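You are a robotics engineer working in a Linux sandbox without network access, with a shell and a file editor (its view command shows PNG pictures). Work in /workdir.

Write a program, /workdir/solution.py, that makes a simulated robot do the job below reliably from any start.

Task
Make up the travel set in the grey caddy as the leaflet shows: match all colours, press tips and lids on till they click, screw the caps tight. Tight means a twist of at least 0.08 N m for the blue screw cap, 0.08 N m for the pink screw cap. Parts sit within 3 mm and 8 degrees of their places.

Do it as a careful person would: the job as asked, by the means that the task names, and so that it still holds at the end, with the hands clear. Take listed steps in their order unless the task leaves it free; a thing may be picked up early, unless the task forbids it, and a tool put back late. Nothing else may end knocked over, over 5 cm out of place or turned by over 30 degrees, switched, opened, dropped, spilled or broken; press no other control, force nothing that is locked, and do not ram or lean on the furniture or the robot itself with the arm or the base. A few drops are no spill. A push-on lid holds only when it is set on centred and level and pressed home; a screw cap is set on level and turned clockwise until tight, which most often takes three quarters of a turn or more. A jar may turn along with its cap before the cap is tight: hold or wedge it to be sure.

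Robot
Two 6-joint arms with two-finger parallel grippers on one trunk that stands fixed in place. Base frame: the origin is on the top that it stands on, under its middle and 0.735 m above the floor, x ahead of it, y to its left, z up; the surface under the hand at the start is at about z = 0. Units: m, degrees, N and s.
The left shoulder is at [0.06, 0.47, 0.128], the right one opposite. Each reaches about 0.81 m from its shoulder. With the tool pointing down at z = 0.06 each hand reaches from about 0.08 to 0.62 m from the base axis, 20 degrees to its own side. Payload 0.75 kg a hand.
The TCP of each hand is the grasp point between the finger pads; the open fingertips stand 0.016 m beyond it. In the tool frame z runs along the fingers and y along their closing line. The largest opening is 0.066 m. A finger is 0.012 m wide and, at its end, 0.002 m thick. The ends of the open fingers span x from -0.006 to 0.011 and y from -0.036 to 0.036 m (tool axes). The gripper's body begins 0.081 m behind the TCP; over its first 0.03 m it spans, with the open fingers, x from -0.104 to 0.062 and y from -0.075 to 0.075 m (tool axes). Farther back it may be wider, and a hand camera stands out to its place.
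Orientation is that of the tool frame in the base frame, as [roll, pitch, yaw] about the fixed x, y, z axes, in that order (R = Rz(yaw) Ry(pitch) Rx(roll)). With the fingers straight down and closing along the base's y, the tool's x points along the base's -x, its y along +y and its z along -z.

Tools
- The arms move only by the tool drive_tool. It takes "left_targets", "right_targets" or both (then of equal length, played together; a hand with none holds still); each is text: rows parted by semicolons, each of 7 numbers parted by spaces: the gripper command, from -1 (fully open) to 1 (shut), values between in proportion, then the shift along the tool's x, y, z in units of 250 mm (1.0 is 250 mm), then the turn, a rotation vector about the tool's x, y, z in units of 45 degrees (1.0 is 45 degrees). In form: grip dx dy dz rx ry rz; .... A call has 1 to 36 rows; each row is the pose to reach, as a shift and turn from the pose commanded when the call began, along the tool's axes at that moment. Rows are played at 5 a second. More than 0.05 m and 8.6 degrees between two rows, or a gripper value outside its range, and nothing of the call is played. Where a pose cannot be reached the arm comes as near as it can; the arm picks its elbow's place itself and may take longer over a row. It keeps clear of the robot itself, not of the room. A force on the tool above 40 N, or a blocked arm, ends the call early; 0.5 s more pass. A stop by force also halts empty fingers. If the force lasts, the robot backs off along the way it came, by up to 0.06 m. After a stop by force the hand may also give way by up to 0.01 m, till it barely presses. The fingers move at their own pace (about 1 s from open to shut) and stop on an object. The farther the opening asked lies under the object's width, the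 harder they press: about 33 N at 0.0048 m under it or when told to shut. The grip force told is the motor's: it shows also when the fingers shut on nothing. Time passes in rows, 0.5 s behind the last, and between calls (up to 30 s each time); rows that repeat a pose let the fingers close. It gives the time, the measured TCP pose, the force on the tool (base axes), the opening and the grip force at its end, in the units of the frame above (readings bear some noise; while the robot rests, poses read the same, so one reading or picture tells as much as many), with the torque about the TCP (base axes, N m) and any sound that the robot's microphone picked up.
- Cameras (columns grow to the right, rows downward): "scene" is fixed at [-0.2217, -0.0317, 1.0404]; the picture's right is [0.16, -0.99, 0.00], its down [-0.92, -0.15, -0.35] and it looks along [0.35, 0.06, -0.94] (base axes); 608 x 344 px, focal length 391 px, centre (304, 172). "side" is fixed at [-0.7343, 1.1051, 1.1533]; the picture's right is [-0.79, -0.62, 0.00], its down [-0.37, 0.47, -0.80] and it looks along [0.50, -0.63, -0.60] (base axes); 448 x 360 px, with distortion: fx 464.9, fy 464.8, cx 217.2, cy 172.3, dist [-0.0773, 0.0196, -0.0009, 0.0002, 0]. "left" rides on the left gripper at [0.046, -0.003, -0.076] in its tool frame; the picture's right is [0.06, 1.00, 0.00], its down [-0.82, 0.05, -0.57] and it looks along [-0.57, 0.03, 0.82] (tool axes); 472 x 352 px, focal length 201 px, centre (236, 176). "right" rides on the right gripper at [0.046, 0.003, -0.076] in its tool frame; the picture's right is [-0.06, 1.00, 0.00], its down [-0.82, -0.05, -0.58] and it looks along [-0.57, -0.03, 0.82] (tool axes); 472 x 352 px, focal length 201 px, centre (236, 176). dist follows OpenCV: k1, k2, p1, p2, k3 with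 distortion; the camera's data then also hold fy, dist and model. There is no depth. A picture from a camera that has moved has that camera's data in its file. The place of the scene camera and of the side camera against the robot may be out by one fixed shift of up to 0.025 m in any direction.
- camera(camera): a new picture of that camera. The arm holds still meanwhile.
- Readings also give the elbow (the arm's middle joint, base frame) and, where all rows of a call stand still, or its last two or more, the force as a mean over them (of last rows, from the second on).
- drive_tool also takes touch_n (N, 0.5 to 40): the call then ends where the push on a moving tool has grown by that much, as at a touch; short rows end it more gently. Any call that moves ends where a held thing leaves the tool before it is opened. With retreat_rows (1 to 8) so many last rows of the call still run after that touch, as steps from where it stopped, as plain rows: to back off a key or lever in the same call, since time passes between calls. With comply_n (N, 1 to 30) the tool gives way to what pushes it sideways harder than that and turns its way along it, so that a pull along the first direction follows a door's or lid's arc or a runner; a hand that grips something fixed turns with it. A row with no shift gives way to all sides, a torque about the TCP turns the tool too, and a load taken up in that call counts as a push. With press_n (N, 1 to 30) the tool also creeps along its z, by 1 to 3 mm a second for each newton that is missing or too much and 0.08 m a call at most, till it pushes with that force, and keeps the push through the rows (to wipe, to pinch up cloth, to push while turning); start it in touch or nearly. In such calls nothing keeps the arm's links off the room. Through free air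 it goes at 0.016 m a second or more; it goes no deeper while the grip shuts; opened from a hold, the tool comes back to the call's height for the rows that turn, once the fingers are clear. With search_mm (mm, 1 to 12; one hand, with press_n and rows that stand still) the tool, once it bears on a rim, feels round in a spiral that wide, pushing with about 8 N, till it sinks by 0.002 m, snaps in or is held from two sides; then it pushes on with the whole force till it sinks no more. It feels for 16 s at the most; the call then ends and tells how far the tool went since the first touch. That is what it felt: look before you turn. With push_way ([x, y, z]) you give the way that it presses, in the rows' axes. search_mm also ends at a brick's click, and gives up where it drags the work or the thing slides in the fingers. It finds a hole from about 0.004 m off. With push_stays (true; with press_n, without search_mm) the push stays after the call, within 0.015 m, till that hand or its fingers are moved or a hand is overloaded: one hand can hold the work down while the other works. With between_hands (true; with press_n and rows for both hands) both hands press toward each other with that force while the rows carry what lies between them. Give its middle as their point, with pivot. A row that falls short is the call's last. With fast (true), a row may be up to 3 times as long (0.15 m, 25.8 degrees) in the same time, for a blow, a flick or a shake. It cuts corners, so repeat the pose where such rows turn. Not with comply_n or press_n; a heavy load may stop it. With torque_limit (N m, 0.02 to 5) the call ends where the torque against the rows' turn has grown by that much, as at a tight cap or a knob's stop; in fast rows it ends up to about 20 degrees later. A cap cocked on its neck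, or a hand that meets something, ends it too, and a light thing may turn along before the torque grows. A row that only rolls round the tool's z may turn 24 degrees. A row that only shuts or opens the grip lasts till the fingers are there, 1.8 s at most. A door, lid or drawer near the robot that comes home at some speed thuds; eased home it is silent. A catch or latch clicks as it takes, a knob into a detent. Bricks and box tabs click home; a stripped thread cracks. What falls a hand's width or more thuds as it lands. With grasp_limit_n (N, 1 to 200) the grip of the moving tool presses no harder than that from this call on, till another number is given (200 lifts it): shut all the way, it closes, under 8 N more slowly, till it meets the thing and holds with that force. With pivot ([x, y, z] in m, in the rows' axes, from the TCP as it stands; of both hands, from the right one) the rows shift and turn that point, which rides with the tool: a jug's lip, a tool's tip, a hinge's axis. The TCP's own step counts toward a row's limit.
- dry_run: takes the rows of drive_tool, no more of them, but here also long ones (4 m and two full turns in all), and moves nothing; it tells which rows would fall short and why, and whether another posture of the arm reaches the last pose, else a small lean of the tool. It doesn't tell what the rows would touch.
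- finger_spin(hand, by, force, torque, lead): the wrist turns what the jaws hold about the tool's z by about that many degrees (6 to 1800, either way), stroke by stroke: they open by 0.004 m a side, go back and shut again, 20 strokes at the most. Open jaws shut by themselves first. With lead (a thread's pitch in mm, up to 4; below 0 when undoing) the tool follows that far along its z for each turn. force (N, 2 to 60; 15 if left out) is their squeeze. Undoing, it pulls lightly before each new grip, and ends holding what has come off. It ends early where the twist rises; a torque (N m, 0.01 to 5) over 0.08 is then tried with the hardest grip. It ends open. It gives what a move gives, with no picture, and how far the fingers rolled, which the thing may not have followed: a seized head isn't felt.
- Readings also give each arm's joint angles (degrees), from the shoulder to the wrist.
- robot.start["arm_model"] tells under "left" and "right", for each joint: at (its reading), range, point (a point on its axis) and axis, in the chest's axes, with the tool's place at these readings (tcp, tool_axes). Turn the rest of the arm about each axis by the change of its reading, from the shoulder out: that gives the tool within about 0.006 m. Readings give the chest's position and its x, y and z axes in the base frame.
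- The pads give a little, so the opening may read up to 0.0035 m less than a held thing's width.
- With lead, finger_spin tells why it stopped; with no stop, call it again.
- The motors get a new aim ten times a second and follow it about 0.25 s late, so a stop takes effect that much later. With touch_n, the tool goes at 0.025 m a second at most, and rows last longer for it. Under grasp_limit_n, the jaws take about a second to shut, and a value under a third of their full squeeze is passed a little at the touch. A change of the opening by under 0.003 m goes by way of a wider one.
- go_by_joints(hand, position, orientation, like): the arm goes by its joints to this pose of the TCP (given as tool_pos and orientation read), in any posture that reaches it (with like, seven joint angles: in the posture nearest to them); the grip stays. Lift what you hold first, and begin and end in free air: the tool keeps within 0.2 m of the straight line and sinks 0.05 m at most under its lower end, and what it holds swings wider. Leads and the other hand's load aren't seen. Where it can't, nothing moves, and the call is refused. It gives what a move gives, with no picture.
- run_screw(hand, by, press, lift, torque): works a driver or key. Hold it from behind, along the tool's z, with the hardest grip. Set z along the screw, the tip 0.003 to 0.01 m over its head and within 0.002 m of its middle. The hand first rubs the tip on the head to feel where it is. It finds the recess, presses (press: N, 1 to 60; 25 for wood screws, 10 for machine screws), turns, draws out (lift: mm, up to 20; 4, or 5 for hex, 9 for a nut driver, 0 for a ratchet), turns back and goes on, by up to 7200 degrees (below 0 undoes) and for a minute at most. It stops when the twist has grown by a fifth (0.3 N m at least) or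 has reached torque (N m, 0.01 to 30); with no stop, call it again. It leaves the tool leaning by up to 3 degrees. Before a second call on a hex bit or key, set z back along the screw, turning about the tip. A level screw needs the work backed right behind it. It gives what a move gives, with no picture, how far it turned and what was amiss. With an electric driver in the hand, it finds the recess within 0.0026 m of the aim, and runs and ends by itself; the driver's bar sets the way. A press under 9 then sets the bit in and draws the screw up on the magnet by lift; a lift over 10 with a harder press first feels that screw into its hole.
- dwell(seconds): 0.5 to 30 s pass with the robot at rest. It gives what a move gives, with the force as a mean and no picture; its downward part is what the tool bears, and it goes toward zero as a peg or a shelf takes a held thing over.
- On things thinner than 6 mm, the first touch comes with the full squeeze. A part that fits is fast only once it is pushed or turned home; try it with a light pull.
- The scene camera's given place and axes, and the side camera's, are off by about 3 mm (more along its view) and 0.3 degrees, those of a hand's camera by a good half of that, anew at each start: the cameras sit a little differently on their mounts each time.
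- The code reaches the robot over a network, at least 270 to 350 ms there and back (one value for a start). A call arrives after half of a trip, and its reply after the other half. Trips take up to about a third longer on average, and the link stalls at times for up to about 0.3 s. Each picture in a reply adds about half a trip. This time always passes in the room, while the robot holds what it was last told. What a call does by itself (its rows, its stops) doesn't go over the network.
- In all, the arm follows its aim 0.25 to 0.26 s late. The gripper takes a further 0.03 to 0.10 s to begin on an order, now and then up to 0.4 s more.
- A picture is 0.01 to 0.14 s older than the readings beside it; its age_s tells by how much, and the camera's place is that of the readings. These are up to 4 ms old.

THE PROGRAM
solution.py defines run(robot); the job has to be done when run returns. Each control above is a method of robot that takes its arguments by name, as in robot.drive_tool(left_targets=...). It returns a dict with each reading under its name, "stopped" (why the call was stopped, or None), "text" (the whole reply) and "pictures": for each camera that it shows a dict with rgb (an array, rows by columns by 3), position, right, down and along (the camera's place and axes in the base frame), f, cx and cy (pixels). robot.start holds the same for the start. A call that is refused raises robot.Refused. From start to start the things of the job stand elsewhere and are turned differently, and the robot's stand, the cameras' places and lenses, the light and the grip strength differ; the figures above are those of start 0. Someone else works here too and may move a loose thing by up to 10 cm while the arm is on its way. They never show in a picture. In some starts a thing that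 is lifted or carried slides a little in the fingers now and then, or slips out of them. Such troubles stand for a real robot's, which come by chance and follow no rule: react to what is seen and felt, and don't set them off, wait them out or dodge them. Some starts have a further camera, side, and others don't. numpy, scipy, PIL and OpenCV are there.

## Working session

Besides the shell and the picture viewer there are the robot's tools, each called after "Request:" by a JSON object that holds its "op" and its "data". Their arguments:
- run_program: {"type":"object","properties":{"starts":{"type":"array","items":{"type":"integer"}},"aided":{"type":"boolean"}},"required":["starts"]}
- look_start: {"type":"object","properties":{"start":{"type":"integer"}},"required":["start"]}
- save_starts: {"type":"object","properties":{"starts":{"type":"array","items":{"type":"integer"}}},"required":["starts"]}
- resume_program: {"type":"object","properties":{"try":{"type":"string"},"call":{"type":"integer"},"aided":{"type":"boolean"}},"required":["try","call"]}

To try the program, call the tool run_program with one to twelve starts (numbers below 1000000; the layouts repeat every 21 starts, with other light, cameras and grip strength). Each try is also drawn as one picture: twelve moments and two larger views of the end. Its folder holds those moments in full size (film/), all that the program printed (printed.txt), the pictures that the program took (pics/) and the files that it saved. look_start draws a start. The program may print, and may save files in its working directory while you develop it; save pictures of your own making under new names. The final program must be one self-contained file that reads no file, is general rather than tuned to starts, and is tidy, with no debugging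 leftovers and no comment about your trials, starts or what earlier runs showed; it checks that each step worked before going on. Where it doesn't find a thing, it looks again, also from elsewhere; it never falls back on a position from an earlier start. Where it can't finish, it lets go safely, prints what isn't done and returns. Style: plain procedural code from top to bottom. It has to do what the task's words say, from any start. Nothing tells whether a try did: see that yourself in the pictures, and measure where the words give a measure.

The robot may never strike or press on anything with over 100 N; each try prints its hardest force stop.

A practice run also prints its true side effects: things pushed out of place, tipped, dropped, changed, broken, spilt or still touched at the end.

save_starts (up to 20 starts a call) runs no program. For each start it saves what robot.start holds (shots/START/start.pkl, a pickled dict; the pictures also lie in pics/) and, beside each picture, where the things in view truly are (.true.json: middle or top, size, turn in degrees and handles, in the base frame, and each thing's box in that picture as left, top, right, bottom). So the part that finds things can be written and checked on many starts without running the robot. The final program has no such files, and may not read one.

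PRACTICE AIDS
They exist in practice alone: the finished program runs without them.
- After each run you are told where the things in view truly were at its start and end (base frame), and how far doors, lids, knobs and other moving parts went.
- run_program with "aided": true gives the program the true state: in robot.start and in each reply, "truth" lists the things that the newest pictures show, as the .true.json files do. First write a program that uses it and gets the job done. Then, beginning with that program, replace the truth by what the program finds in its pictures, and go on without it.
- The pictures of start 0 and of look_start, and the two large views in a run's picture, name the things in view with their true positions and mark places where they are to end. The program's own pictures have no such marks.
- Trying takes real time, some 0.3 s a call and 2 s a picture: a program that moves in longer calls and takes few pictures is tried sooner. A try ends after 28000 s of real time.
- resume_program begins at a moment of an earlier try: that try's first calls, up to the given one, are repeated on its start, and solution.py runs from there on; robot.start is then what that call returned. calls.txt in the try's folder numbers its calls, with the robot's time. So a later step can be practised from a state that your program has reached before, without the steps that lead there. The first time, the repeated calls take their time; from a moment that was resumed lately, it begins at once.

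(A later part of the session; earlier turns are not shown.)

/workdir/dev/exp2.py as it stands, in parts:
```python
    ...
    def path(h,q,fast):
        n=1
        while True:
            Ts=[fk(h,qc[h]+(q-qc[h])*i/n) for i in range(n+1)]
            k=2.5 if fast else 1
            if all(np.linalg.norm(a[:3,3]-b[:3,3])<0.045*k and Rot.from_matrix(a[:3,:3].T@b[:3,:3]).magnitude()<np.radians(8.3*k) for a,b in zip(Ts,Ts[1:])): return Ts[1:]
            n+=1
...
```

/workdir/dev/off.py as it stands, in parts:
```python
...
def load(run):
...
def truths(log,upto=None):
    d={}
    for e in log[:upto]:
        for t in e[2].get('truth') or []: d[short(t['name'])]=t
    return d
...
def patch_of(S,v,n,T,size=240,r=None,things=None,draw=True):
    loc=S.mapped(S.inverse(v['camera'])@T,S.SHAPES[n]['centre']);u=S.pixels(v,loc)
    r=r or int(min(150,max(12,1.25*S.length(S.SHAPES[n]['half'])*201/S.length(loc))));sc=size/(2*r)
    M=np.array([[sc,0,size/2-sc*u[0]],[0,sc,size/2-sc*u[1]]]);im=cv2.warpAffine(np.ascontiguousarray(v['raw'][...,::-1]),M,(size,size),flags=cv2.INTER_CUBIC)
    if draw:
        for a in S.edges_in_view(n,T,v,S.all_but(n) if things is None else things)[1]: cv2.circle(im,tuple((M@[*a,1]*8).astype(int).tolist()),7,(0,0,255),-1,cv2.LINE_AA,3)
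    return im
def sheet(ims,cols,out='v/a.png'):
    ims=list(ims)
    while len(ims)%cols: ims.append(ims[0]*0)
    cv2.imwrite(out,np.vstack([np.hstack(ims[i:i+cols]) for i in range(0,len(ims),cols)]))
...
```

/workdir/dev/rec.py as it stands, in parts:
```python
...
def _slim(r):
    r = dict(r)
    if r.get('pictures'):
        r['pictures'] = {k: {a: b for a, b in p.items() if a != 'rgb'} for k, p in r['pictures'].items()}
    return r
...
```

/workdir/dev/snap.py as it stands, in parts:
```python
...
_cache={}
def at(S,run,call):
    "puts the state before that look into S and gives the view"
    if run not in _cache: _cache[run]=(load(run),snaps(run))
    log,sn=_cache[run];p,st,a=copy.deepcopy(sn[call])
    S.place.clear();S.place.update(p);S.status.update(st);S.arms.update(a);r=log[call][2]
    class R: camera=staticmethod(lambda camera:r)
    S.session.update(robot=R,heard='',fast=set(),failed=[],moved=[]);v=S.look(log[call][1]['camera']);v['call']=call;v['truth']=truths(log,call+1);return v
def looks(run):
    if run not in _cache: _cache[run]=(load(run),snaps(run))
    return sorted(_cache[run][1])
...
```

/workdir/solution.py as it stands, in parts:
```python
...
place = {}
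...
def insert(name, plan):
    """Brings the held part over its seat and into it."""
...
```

```bash
cd /workdir && sed -n 404,432p runs/019_start2/dbg.txt | cut -c1-260; echo; grep -n "white lid" runs/019_start1/dbg.txt | cut -c1-200 | sed -n 1,40p | grep -v review; grep -n "white lid" runs/019_start3/dbg.txt | cut -c1-200 | tail -14
```

```text
[356 556]   caddy False 0.67 139.15 [ 0.35  1.05  0.09  0.2   0.26 -0.06]
[356 556]   in seat case 0.92 246.35 free 246.33 [ 0.02 -0.   -0.05  0.03 -0.04  0.02] filled 0.95 [-0.13 -0.19 -0.03  0.06 -0.15  0.29]
[356 556]   TRUTH case done in caddy [-27.89 -26.12] [0.022, 0.039] yaw 0.00 tilt 0
[356 556] CHECKPOINT case call 356
[356 556] ==  green lid loose
[356 556] PLAN green lid {'cost': np.float64(1.1392866963288213), 'hand': 'right', 'slant': np.float64(0.0), 'spin': np.float64(0.0), 'opening': np.float64(0.047), 'release': np.float64(0.039), 'turn': np.float64(0.7853991633974483)} (0, 6.5, 4, 29) from [ -29
[358 562]   review green lid 1.00 32.80 [ 1.29  0.58 -1.02]
[358 562]   review white lid 0.66 33.49 [ 0.5  -0.45 -0.44]
[360 564]   loose green lid 0.00 0.00 [0. 0. 0. 0. 0. 0.] tilt 0.11
[360 564] TROUBLE green lid the green lid is not where it was
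[361 566] ==  white lid loose
[361 566] PLAN white lid {'cost': np.float64(2.10837487256368), 'hand': 'right', 'slant': np.float64(0.4188790204786391), 'spin': np.float64(0.2617993877991494), 'opening': np.float64(0.047), 'release': np.float64(0.039), 'turn': np.float64(2.617994877991494)}
[363 571]   review white lid 0.52 39.43 [1.74 0.36 0.66]
[365 574]   loose white lid 0.91 65.17 [  2.73  -0.43  -3.76   0.61 -25.06  -1.87] tilt 0.17
[365 574] TROUBLE white lid the white lid lies otherwise than it seemed
[366 577] ==  green lid lost
[369 580]   review white lid 0.97 56.42 [0.75 0.52 0.44]
[369 580]      cand green lid [ -66.47 -235.11    4.7 ] 0.10 1 gain 875.85 0.99 edges 50.09 1.00
[369 580]   hunt green lid [ -28.53 -173.87    5.78] (array([ -66.46753688, -235.1081303 ,    4.69853748]), np.float64(0.9999999800376348), np.float64(0.9940840851952317), np.float64(50.09426319504425), 1)
[372 583]      cand green lid [ -66.69 -234.83    6.32] 0.07 2 gain 1358.05 0.94 edges 76.23 0.82
[372 583]      cand green lid [ -66.72 -234.83    6.41] 0.07 2 gain 1351.91 0.94 edges 76.15 0.82
[372 583]   hunt green lid [ -66.47 -235.11    4.7 ] (array([ -66.69452731, -234.83336776,    6.31963048]), np.float64(0.8178176544022325), np.float64(0.9426854721245244), np.float64(76.22591284655243), 2)
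[372 583]   TRUTH green lid loose in caddy [ 177.09 -219.89] [0.0, 0.012] yaw 208.00 tilt 0
[372 583] ==  green lid loose
[372 583] PLAN green lid {'cost': np.float64(1.1392811893363761), 'hand': 'right', 'slant': np.float64(0.0), 'spin': np.float64(0.0), 'opening': np.float64(0.047), 'release': np.float64(0.039), 'turn': np.float64(0.7853991633974483)} (0, 6.5, 4, 29) from [ -66
[374 587]   review green lid 1.00 31.37 [ 0.49  0.31 -0.65]
[376 590]   loose green lid 0.72 38.78 [ 0.08 -0.39 -0.16  0.11  0.04 -0.09] tilt 0.06
[378 592]   loose green lid 0.84 92.04 [ 0.08  0.05  0.1   0.03 -0.03 -1.62] tilt 0.08
[379 594]     trim [0.88 0.22 0.76] [ 0.    0.26 -0.26]

61:[48 68]      cand white lid [  23.54 -112.44   14.26] 46.32 9 gain 961.18 0.47 edges 14.57 0.06
62:[48 68]      cand white lid [  -4.62 -349.69    6.39] 0.15 8 gain 791.12 0.97 edges 106.57 0.87
63:[48 68]      cand white lid [  23.94 -112.39   14.51] 49.16 9 gain 951.13 0.47 edges 20.15 0.09
64:[48 68]      cand white lid [  23.08 -113.11   12.95] 45.52 10 gain 963.49 0.47 edges 16.72 0.07
65:[48 68]      cand white lid [  24.17 -112.43   14.84] 50.35 10 gain 951.58 0.47 edges 22.28 0.09
66:[48 68]      cand white lid [  23.43 -114.03   13.72] 48.93 10 gain 955.08 0.46 edges 18.18 0.08
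67:[48 68]      cand white lid [  -4.66 -349.08   18.52] 74.63 8 gain 645.37 0.60 edges 45.45 0.40
68:[48 68]      cand white lid [ 132.25 -166.87   13.13] 95.94 10 gain 547.37 0.25 edges 55.43 0.15
69:[48 68]      cand white lid [  20.42 -104.93   11.11] 55.75 8 gain 892.27 0.49 edges 15.94 0.08
70:[48 68]      cand white lid [ 155.   -160.5    12.76] 79.23 9 gain 666.3 0.25 edges 49.67 0.16
71:[48 68] found white lid loose (array([  -4.62306783, -349.68681816,    6.38928772]), np.float64(0.15442230643312962), np.float64(0.8710525327687773), np.float64(0.967453764488762))
406:[364 536] ==  white lid loose
407:[364 536] PLAN white lid {'cost': np.float64(4.020546757928631), 'hand': 'right', 'slant': np.float64(-0.4188790204786391), 'spin': np.float64(0.7853981633974483), 'opening': np.float64(0.047), 'r
409:[368 543]   loose white lid 0.93 59.72 [ 1.54  0.12  0.48  1.87 -8.49  0.65] tilt 8.62
410:[370 544]   loose white lid 0.78 100.27 [-2.12 -1.2   0.38 -8.36 12.56  5.04] tilt 7.49
414:[375 551]   loose white lid 0.76 126.73 [ 0.66  0.99 -1.76  6.34 -3.7   2.1 ] tilt 0.15
417:[378 554]   held white lid 0.59 28.50 [ 0.55  0.03  0.06 -0.   -0.01 -0.01] or 34.50 [-0.32  0.21  3.05 -0.    1.62  0.44]
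418:[380 559]   held white lid 0.53 25.50 [ 0.62 -0.16  0.    0.    0.01 -0.  ] or 43.73 [ 1.52  0.23 -0.09 -0.01 -5.19 -0.09]
423:[383 562]   held white lid 0.82 46.90 [ 0.    0.08 -0.01  0.    0.02  0.01] or 44.99 [ 0.11  0.07 -0.23  0.    0.38  0.35]
434:[392 576]   held white lid 0.76 43.90 [ 0.01  0.06 -0.    0.    0.01  0.01] or 38.22 [-0.04  0.03  0.06  0.    1.01  0.25]
444:[400 588]   held white lid 0.82 46.92 [0.22 0.01 0.08 0.   0.02 0.02] or 49.39 [ 0.6  -0.13 -1.1   0.01 -4.89  0.28]
456:[410 602]   held white lid 0.82 46.92 [0.16 0.03 0.07 0.   0.02 0.01] or 42.26 [ 0.66  0.13 -2.38 -0.02 -0.39 -0.58]
468:[420 617]   held white lid 0.82 46.91 [ 0.13 -0.01  0.06  0.    0.01  0.  ] or 52.17 [ 0.56 -0.16 -1.44 -0.01 -4.06 -1.13]
478:[426 627] TROUBLE white lid the white lid does not go in
479:[429 633]   held white lid 0.70 40.07 [ 0.08 -0.07  0.07  0.    0.   -0.  ] or 52.05 [ 0.48 -0.08 -0.42  0.02 -7.13  1.91]
482:[436 643] ==  white lid loose
483:[436 643] PLAN white lid {'cost': np.float64(5.4041078490430765), 'hand': 'right', 'slant': np.float64(-0.4188790204786391), 'spin': np.float64(0.2617993877991494), 'opening': np.float64(0.047), '
485:[440 648]   loose white lid 0.86 45.54 [-0.03  0.12  0.91  0.14 -0.06  1.05] tilt 0.02
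486:[442 650]   loose white lid 0.81 81.61 [-0.2  -0.13 -0.49  0.03 -0.02 -4.06] tilt 0.02
489:[445 653]   loose white lid 0.77 116.30 [ 0.34  0.02 -0.61 -0.01  0.03 -3.76] tilt 0.01
492:[448 657]   held white lid 0.47 22.50 [-0.21  0.08  0.03 -0.   -0.   -0.  ] or 54.84 [ -0.55  -0.03   1.25   0.02 -15.66   1.58]
494:[450 661]   held white lid 0.66 43.41 [-0.27  0.09 -0.   -0.   -0.   -0.  ] or 49.95 [ 1.59  0.11 -2.4  -0.    4.5   0.17]
498:[453 664]   held white lid 0.66 43.41 [-0.26  0.03  0.01  0.01  0.02  0.06] or 46.97 [ 1.57  0.14 -2.34 -0.    4.41  0.14]
517:[470 690]   in seat white lid 0.75 46.50 free 45.87 [ 0.06  0.21 -0.87  1.11 -0.8  -0.69] filled 0.00 [ 0.06  0.15  2.63 -0.05  0.14  0.01]
518:[470 690]   TRUTH white lid started in caddy [-47.95 -26.34] [0.032, 0.044] yaw 96.00 tilt 0
519:[470 690] ==  white lid started
523:[475 700]   in seat white lid 0.83 64.76 free 68.76 [-0.14 -0.2   0.61  1.38  0.28  0.17] filled 0.99 [-0.15  0.06  1.6   1.2  -0.74  0.02]
66:[48 72]      cand white lid [ 91.85 -12.77  14.68] 38.11 10 gain 633.39 0.25 edges 33.85 0.10
67:[48 72] found white lid loose (array([ 368.36825172, -319.77660025,    6.17610918]), np.float64(0.04974822716786855), np.float64(0.9450672659362009), np.float64(0.9167824017443987))
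509:[408 627] ==  white lid loose
510:[408 627] PLAN white lid {'cost': np.float64(2.009882278236775), 'hand': 'right', 'slant': np.float64(-0.20943951023931956), 'spin': np.float64(0.0), 'opening': np.float64(0.047), 'release': np.fl
512:[410 633]   review white lid 1.00 52.79 [ 0.68  1.42 -0.68]
514:[412 636]   loose white lid 0.90 52.38 [-0.22 -0.15  0.45 -0.02 -0.05 -0.92] tilt 0.10
516:[414 638]   loose white lid 0.85 104.92 [ 0.11  0.04  0.51 -0.07 -0.02  6.5 ] tilt 0.16
519:[416 640]   loose white lid 0.83 133.94 [ -0.14  -2.27  -0.1  -12.27   0.92   6.87] tilt 12.42
524:[419 644]   held white lid 0.72 34.50 [ 0.32  0.1  -0.06  0.   -0.03  0.  ] or 53.43 [ 1.38  0.22 -1.66  0.01  3.23  0.13]
526:[421 649]   held white lid 0.66 31.50 [ 0.23 -0.23  0.02 -0.   -0.01 -0.  ] or 28.50 [-0.17 -0.22  0.76 -0.01 -4.2  -0.21]
532:[424 653]   held white lid 0.69 33.00 [ 0.19 -0.15  0.02 -0.   -0.01 -0.  ] or 34.50 [-0.23 -0.21  0.69 -0.01 -3.99 -0.31]
558:[436 671]   in seat white lid 0.97 46.50 free 45.00 [ 0.26  0.11 -0.76  0.91 -2.55  0.05] filled 0.00 [ 0.56  0.15 -2.42 -0.1   0.33  0.  ]
559:[436 671]   TRUTH white lid done in caddy [-46.93 -26.53] [0.031, 0.043] yaw 63.00 tilt 0
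854:[593 907]   in seat white lid 0.94 48.51 free 46.10 [ 0.18 -0.03 -0.16  0.51 -2.24  1.5 ] filled 0.91 [-0.08  0.34  0.47 -0.12 -0.52 -0.  ]
```

```bash
cd /workdir && cat > t57.py <<'E'
import sys;sys.path.insert(0,'dev')
from snap import *
import solution as S
S.dbg=lambda *a:0
# t57.py name run:call ... : raw and overlay crops
name=sys.argv[1];ims=[]
for a in sys.argv[2:]:
    run,c=a.split(':');run='019_start'+run if len(run)<3 else run;v=at(S,run,int(c))
    for d in (0,1):
        im=patch_of(S,v,name,S.place[name],250,draw=d);cv2.putText(im,a[-7:],(4,16),0,0.5,(0,255,255),2);ims.append(im)
sheet(ims,6)
E
python t57.py "white lid" 1:368 1:370 1:375 1:378 1:383 1:448 1:450 2:363 2:365 3:414 3:416 3:421
```

```text
(no output)
```

View /workdir/v/a.png

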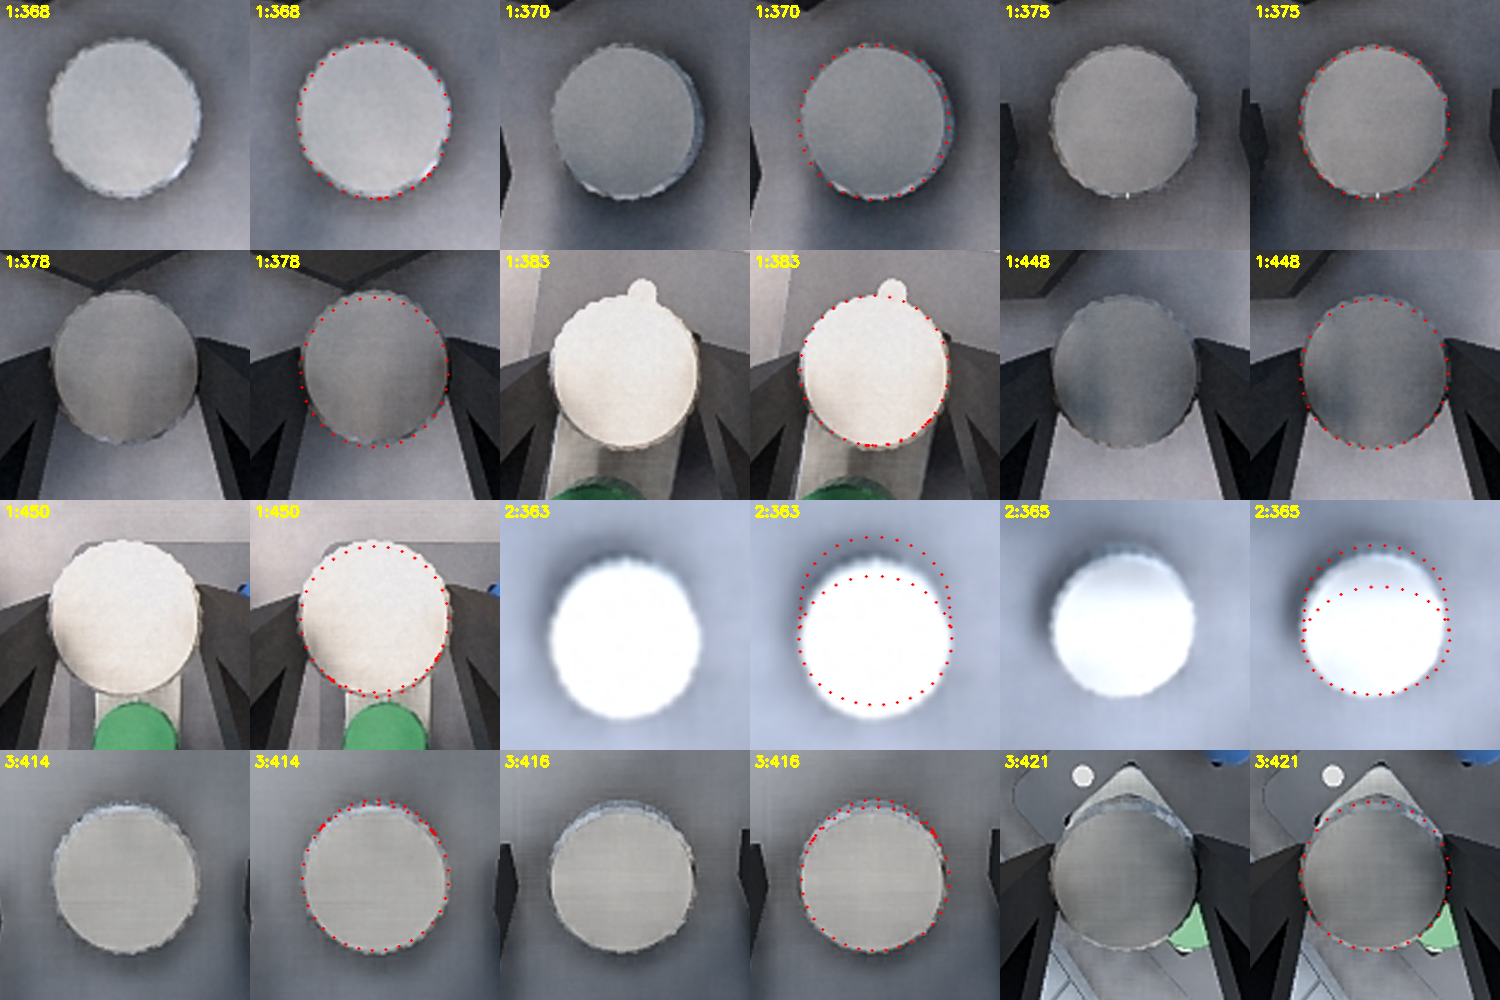

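```bash
cd /workdir && sed -n 752,822p runs/019_start2/dbg.txt | grep -v "trim\|review\|caddy" | cut -c1-140; grep -n "case" runs/019_start1/dbg.txt | grep -v "cand\|review" | cut -c1-170 | sed -n 1,22p; python - <<'E'
import sys;sys.path.insert(0,'dev')
from snap import *
log=load('019_start1')
for c in (48,265,270,275): print(c,truths(log,c)['case'])
E
```

```text
[687 1037]      cand mirror [159.04 -79.71  63.78] 22.34 1 gain 129.09 0.11 edges 30.82 0.41
[687 1037]      cand mirror [154.04 -97.76  29.72] 89.94 1 gain 339.95 0.28 edges 65.98 0.90
[687 1037]      cand mirror [151.83 -93.88  32.99] 79.89 1 gain 100.22 0.09 edges 24.05 0.40
[687 1037]   hunt mirror [ 181.   -104.88   61.37] (array([154.03819381, -97.75964052,  29.72263518]), np.float64(0.9023532069447305), np.fl
[690 1041]   in seat mirror 0.47 21.37 free 21.87 [ 0.17 -0.24 -0.99  1.73  1.1   1.18] filled -0.38 [-0.31 -0.03 -3.48  0.05 -0.97  0.12]
[690 1041] CHECKPOINT mirror call 690
[690 1041] ==  applicator loose
[690 1041] PLAN applicator {'cost': np.float64(0.11826483219697342), 'hand': 'left', 'slant': np.float64(0.20943951023931956), 'spin': np.fl
[694 1049]   loose applicator 0.93 60.17 [ 0.05  1.03 -0.66  0.46  0.03  2.87] tilt 0.06
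[696 1051]   loose applicator 0.83 116.77 [ 0.07 -0.04 -0.07 -0.13 -0.03 -5.03] tilt 0.14
[699 1054]   loose applicator 0.74 162.90 [-0.04  0.42 -0.55 -0.04  0.01  5.15] tilt 0.16
[700 1057]   gripped 10.80
[700 1057]   hold [-0.12  0.    1.83 -1.1   0.19 -5.15]
[702 1058]   held applicator 0.65 67.76 [ 0.43 -0.36  0.06  0.09 -0.1  -0.15] or 74.13 [-0.8  -0.16  1.95  0.09  1.17 -2.13]
[704 1062]   held applicator 0.84 87.00 [ 0.16 -0.17  0.01  0.21  0.02 -0.41] or 92.26 [-0.15 -0.14  0.87  0.16  0.27 -2.82]
[704 1062]   way [-0.11  0.99  0.  ] [ 0.11 -0.99 -0.  ]
[707 1066]   held applicator 0.86 89.11 [ 0.36 -0.26  0.    0.14  0.12 -0.25] or 92.90 [ 0.4  -0.24 -0.05  0.14  0.29 -1.81]
[708 1068]   hover [-2.18  0.54  4.56  0.16 11.91 -0.17]
[709 1070]   dip [-4.02  0.32  4.35  0.22 12.88  0.35] 11.10
[710 1072]   slide [ 0.23  1.49  4.44  0.44 12.35  0.47] 5.70
[711 1074]   straight [1.08 1.76 3.64 0.64 0.18 0.04] 5.40
[712 1076]   sink [-0.79  1.59  3.34  0.24  0.63  0.23] 6.50
[715 1079]   held applicator 0.86 88.69 [ 0.38 -0.27 -0.   -0.    0.17  0.03] or 86.94 [ 0.53 -0.35 -0.27  0.02  0.19  0.84]
[715 1079]   hover [-2.5  -0.09  4.79 -0.01 11.73 -0.03]
[716 1081]   dip [-3.96 -0.33  5.01  0.04 12.68  0.19] 8.70
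[717 1083]   slide [ 0.08  0.17  5.08  0.21 12.56  0.11] 5.10
[718 1085]   straight [ 1.86  1.69  3.84  0.46  0.26 -0.17] 4.10
[719 1087]   sink [1.14 1.48 4.05 0.51 0.47 0.18] -0.50
[722 1090]   held applicator 0.96 99.68 [ 0.43 -0.23  0.03  0.06  0.04 -0.11] or 101.04 [ 0.33 -0.22  0.25  0.06  0.19 -0.49]
[723 1092]   hover [-2.28  0.01  4.63  0.07 12.02 -0.12]
[724 1093]   dip [-3.75 -0.79  4.76 -0.19 12.63  0.22] 7.40
[725 1095]   slide [ 1.13 -0.87  4.72 -0.42 12.08 -0.26] 3.70
[726 1097]   straight [ 3.84 -2.79  3.73 -0.7  -0.19  0.43] 2.40
[727 1099]   sink [ 0.37 -2.5   3.48 -0.57  0.58  0.46] 5.40
[730 1102]   held applicator 0.94 97.34 [ 0.44 -0.26  0.03  0.02  0.02 -0.02] or 99.54 [ 0.36 -0.25  0.2   0.05  0.13 -0.06]
[730 1102]   hover [-1.71 -0.34  5.2  -0.06 11.66  0.24]
[731 1104]   dip [-3.13  1.9   0.27  0.13 12.43  0.1 ] 3.40
[732 1106]   slide [ 0.65  0.65  0.66  0.1  11.95 -0.29] 1.80
[733 1108]   straight [ 5.45 -1.57 -0.13 -0.11 -0.56  0.39] -0.20
[734 1110]   sink [-0.51 -0.25 -0.26 -0.11  0.64  0.14] 0.30
[737 1113]   held applicator 0.84 87.48 [ 0.48 -0.31  0.06  0.02 -0.04 -0.03] or 88.52 [-0.3  -0.25  1.3   0.06  0.81 -0.16]
[741 1119]   hover [-2.34 -0.02  3.23  0.1  12.21 -0.05]
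[742 1121]   dip [ 0.48 -0.15  0.69  0.25 11.43  0.5 ] 3.60
[743 1123]   slide [ 2.74  1.06  0.87  0.84 11.13  0.86] 1.90
[744 1125]   straight [ 7.73  5.08  0.1   0.9  -1.07 -0.54] 0.20
[745 1126]   sink [ 2.26  2.52  0.96  0.4   0.03 -0.31] 0.20
[746 1128] TROUBLE applicator the applicator does not go in
[749 1133]   held applicator 0.62 64.04 [ 0.16 -0.09  0.08  0.01 -0.34 -0.04] or 90.78 [-1.49 -0.13  3.25  0.02  0.1  -0.27]
[752 1138]   down [-0.1   0.06 -0.19 -0.15  0.03  0.18] 7.80
60:[48 68] found case loose (array([  23.09783623, -207.92514864,   13.44529567]), np.float64(15.838925213558738), np.float64(0.8504965791763625), np.float64(0.9792981515
305:[261 389] ==  case loose
306:[261 389] PLAN case {'cost': np.float64(0.15422341531962416), 'hand': 'right', 'slant': np.float64(0.20943951023931956), 'spin': np.float64(4.4505895925855405), 'open
308:[266 400]   loose case 0.95 206.68 [-0.22 -0.08  0.01  0.84 -0.14  0.1 ] tilt 14.91
309:[268 402]   loose case 0.89 331.18 [-0.01 -0.01 -0.06  0.06  0.06  0.02] tilt 14.83
312:[271 405]   loose case 0.74 392.63 [ 0.1   0.31 -0.56  0.54 -0.17 -0.19] tilt 14.56
315:[274 408]   held case 0.43 55.50 [-0.44  0.36  0.05  0.    0.03 -0.38] or 82.50 [ -0.69   0.09   4.73  -0.08 -16.45   0.71]
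316:[276 412]   held case 0.32 42.00 [-0.17  0.07  0.05  0.02 -0.01 -0.73] or 95.56 [ -0.68   0.14   4.58  -0.14 -16.64   0.47]
320:[279 416]   held case 0.85 113.47 [ 0.12  0.05 -0.01 -0.05  0.13  0.6 ] or 112.26 [ 0.04  0.04 -0.19 -0.15  0.94  0.62]
334:[290 432] TROUBLE case the right arm was stopped: out of reach
335:[294 439]   held case 0.75 102.47 [-0.06 -0.04  0.01  0.    0.02 -0.66] or 101.20 [-0.22 -0.05  0.23 -0.03  1.12 -1.01]
338:[301 449] ==  case loose
339:[301 449] PLAN case {'cost': np.float64(0.17404085433115096), 'hand': 'right', 'slant': np.float64(0.0), 'spin': np.float64(1.8325957145940461), 'opening': np.float64
341:[305 456]   loose case 0.93 187.67 [-1.47  1.97 -0.37  9.99  8.49  0.1 ] tilt 0.52
342:[305 456] TROUBLE case the case lies otherwise than it seemed
343:[306 458] ==  case loose
344:[306 458] PLAN case {'cost': np.float64(0.008902896453387715), 'hand': 'right', 'slant': np.float64(0.0), 'spin': np.float64(2.0943951023931953), 'opening': np.float6
346:[310 463]   loose case 0.91 171.36 [-0.28 -0.43 -0.33 -0.53 -0.21  0.09] tilt 0.21
347:[312 465]   loose case 0.90 338.09 [-0.02  0.02  0.35  0.29 -0.32  0.2 ] tilt 0.34
349:[314 467]   loose case 0.92 499.16 [ 0.12  0.03  0.02 -0.14 -0.22  0.12] tilt 0.55
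352:[317 470]   held case 0.82 104.12 [ 0.38  0.22  0.08 -0.03 -0.    0.41] or 105.64 [ 0.14  0.16  0.92 -0.03  0.42  1.78]
353:[319 473]   held case 0.79 99.85 [ 0.5   0.19  0.05 -0.02 -0.2   0.74] or 98.23 [ 0.34  0.15  0.71 -0.03 -0.53  1.58]
48 {'name': 'flat lens case', 'centre': [0.023, -0.208, 0.012], 'size': [0.07, 0.032, 0.017], 'yaw': -138.0, 'tilt': 16, 'foot_top_z': [0.0, 0.025]}
265 {'name': 'flat lens case', 'centre': [0.023, -0.208, 0.012], 'size': [0.07, 0.032, 0.017], 'yaw': -138.0, 'tilt': 16, 'foot_top_z': [0.0, 0.025]}
270 {'name': 'flat lens case', 'centre': [0.023, -0.206, 0.009], 'size': [0.07, 0.032, 0.017], 'yaw': -139.0, 'tilt': 0, 'foot_top_z': [0.0, 0.017]}
275 {'name': 'flat lens case', 'centre': [0.021, -0.206, 0.04], 'size': [0.07, 0.032, 0.017], 'yaw': -138.0, 'tilt': 0, 'foot_top_z': [0.031, 0.048]}
```

```bash
cd /workdir && python - <<'E'
import sys;sys.path.insert(0,'dev')
from snap import *
import snap
run='019_start2';L=looks(run);log=snap._cache[run][0]
ims=[]
for c in (681,684,687,690,704,895):
    c=min(L,key=lambda x:abs(x-c));im=log[c][2]['pictures'][log[c][1]['camera']]['rgb'][...,::-1].copy();cv2.putText(im,str(c),(4,16),0,0.55,(0,255,255),2);ims.append(im)
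sheet(ims,3)
E
```

```text
(no output)
```

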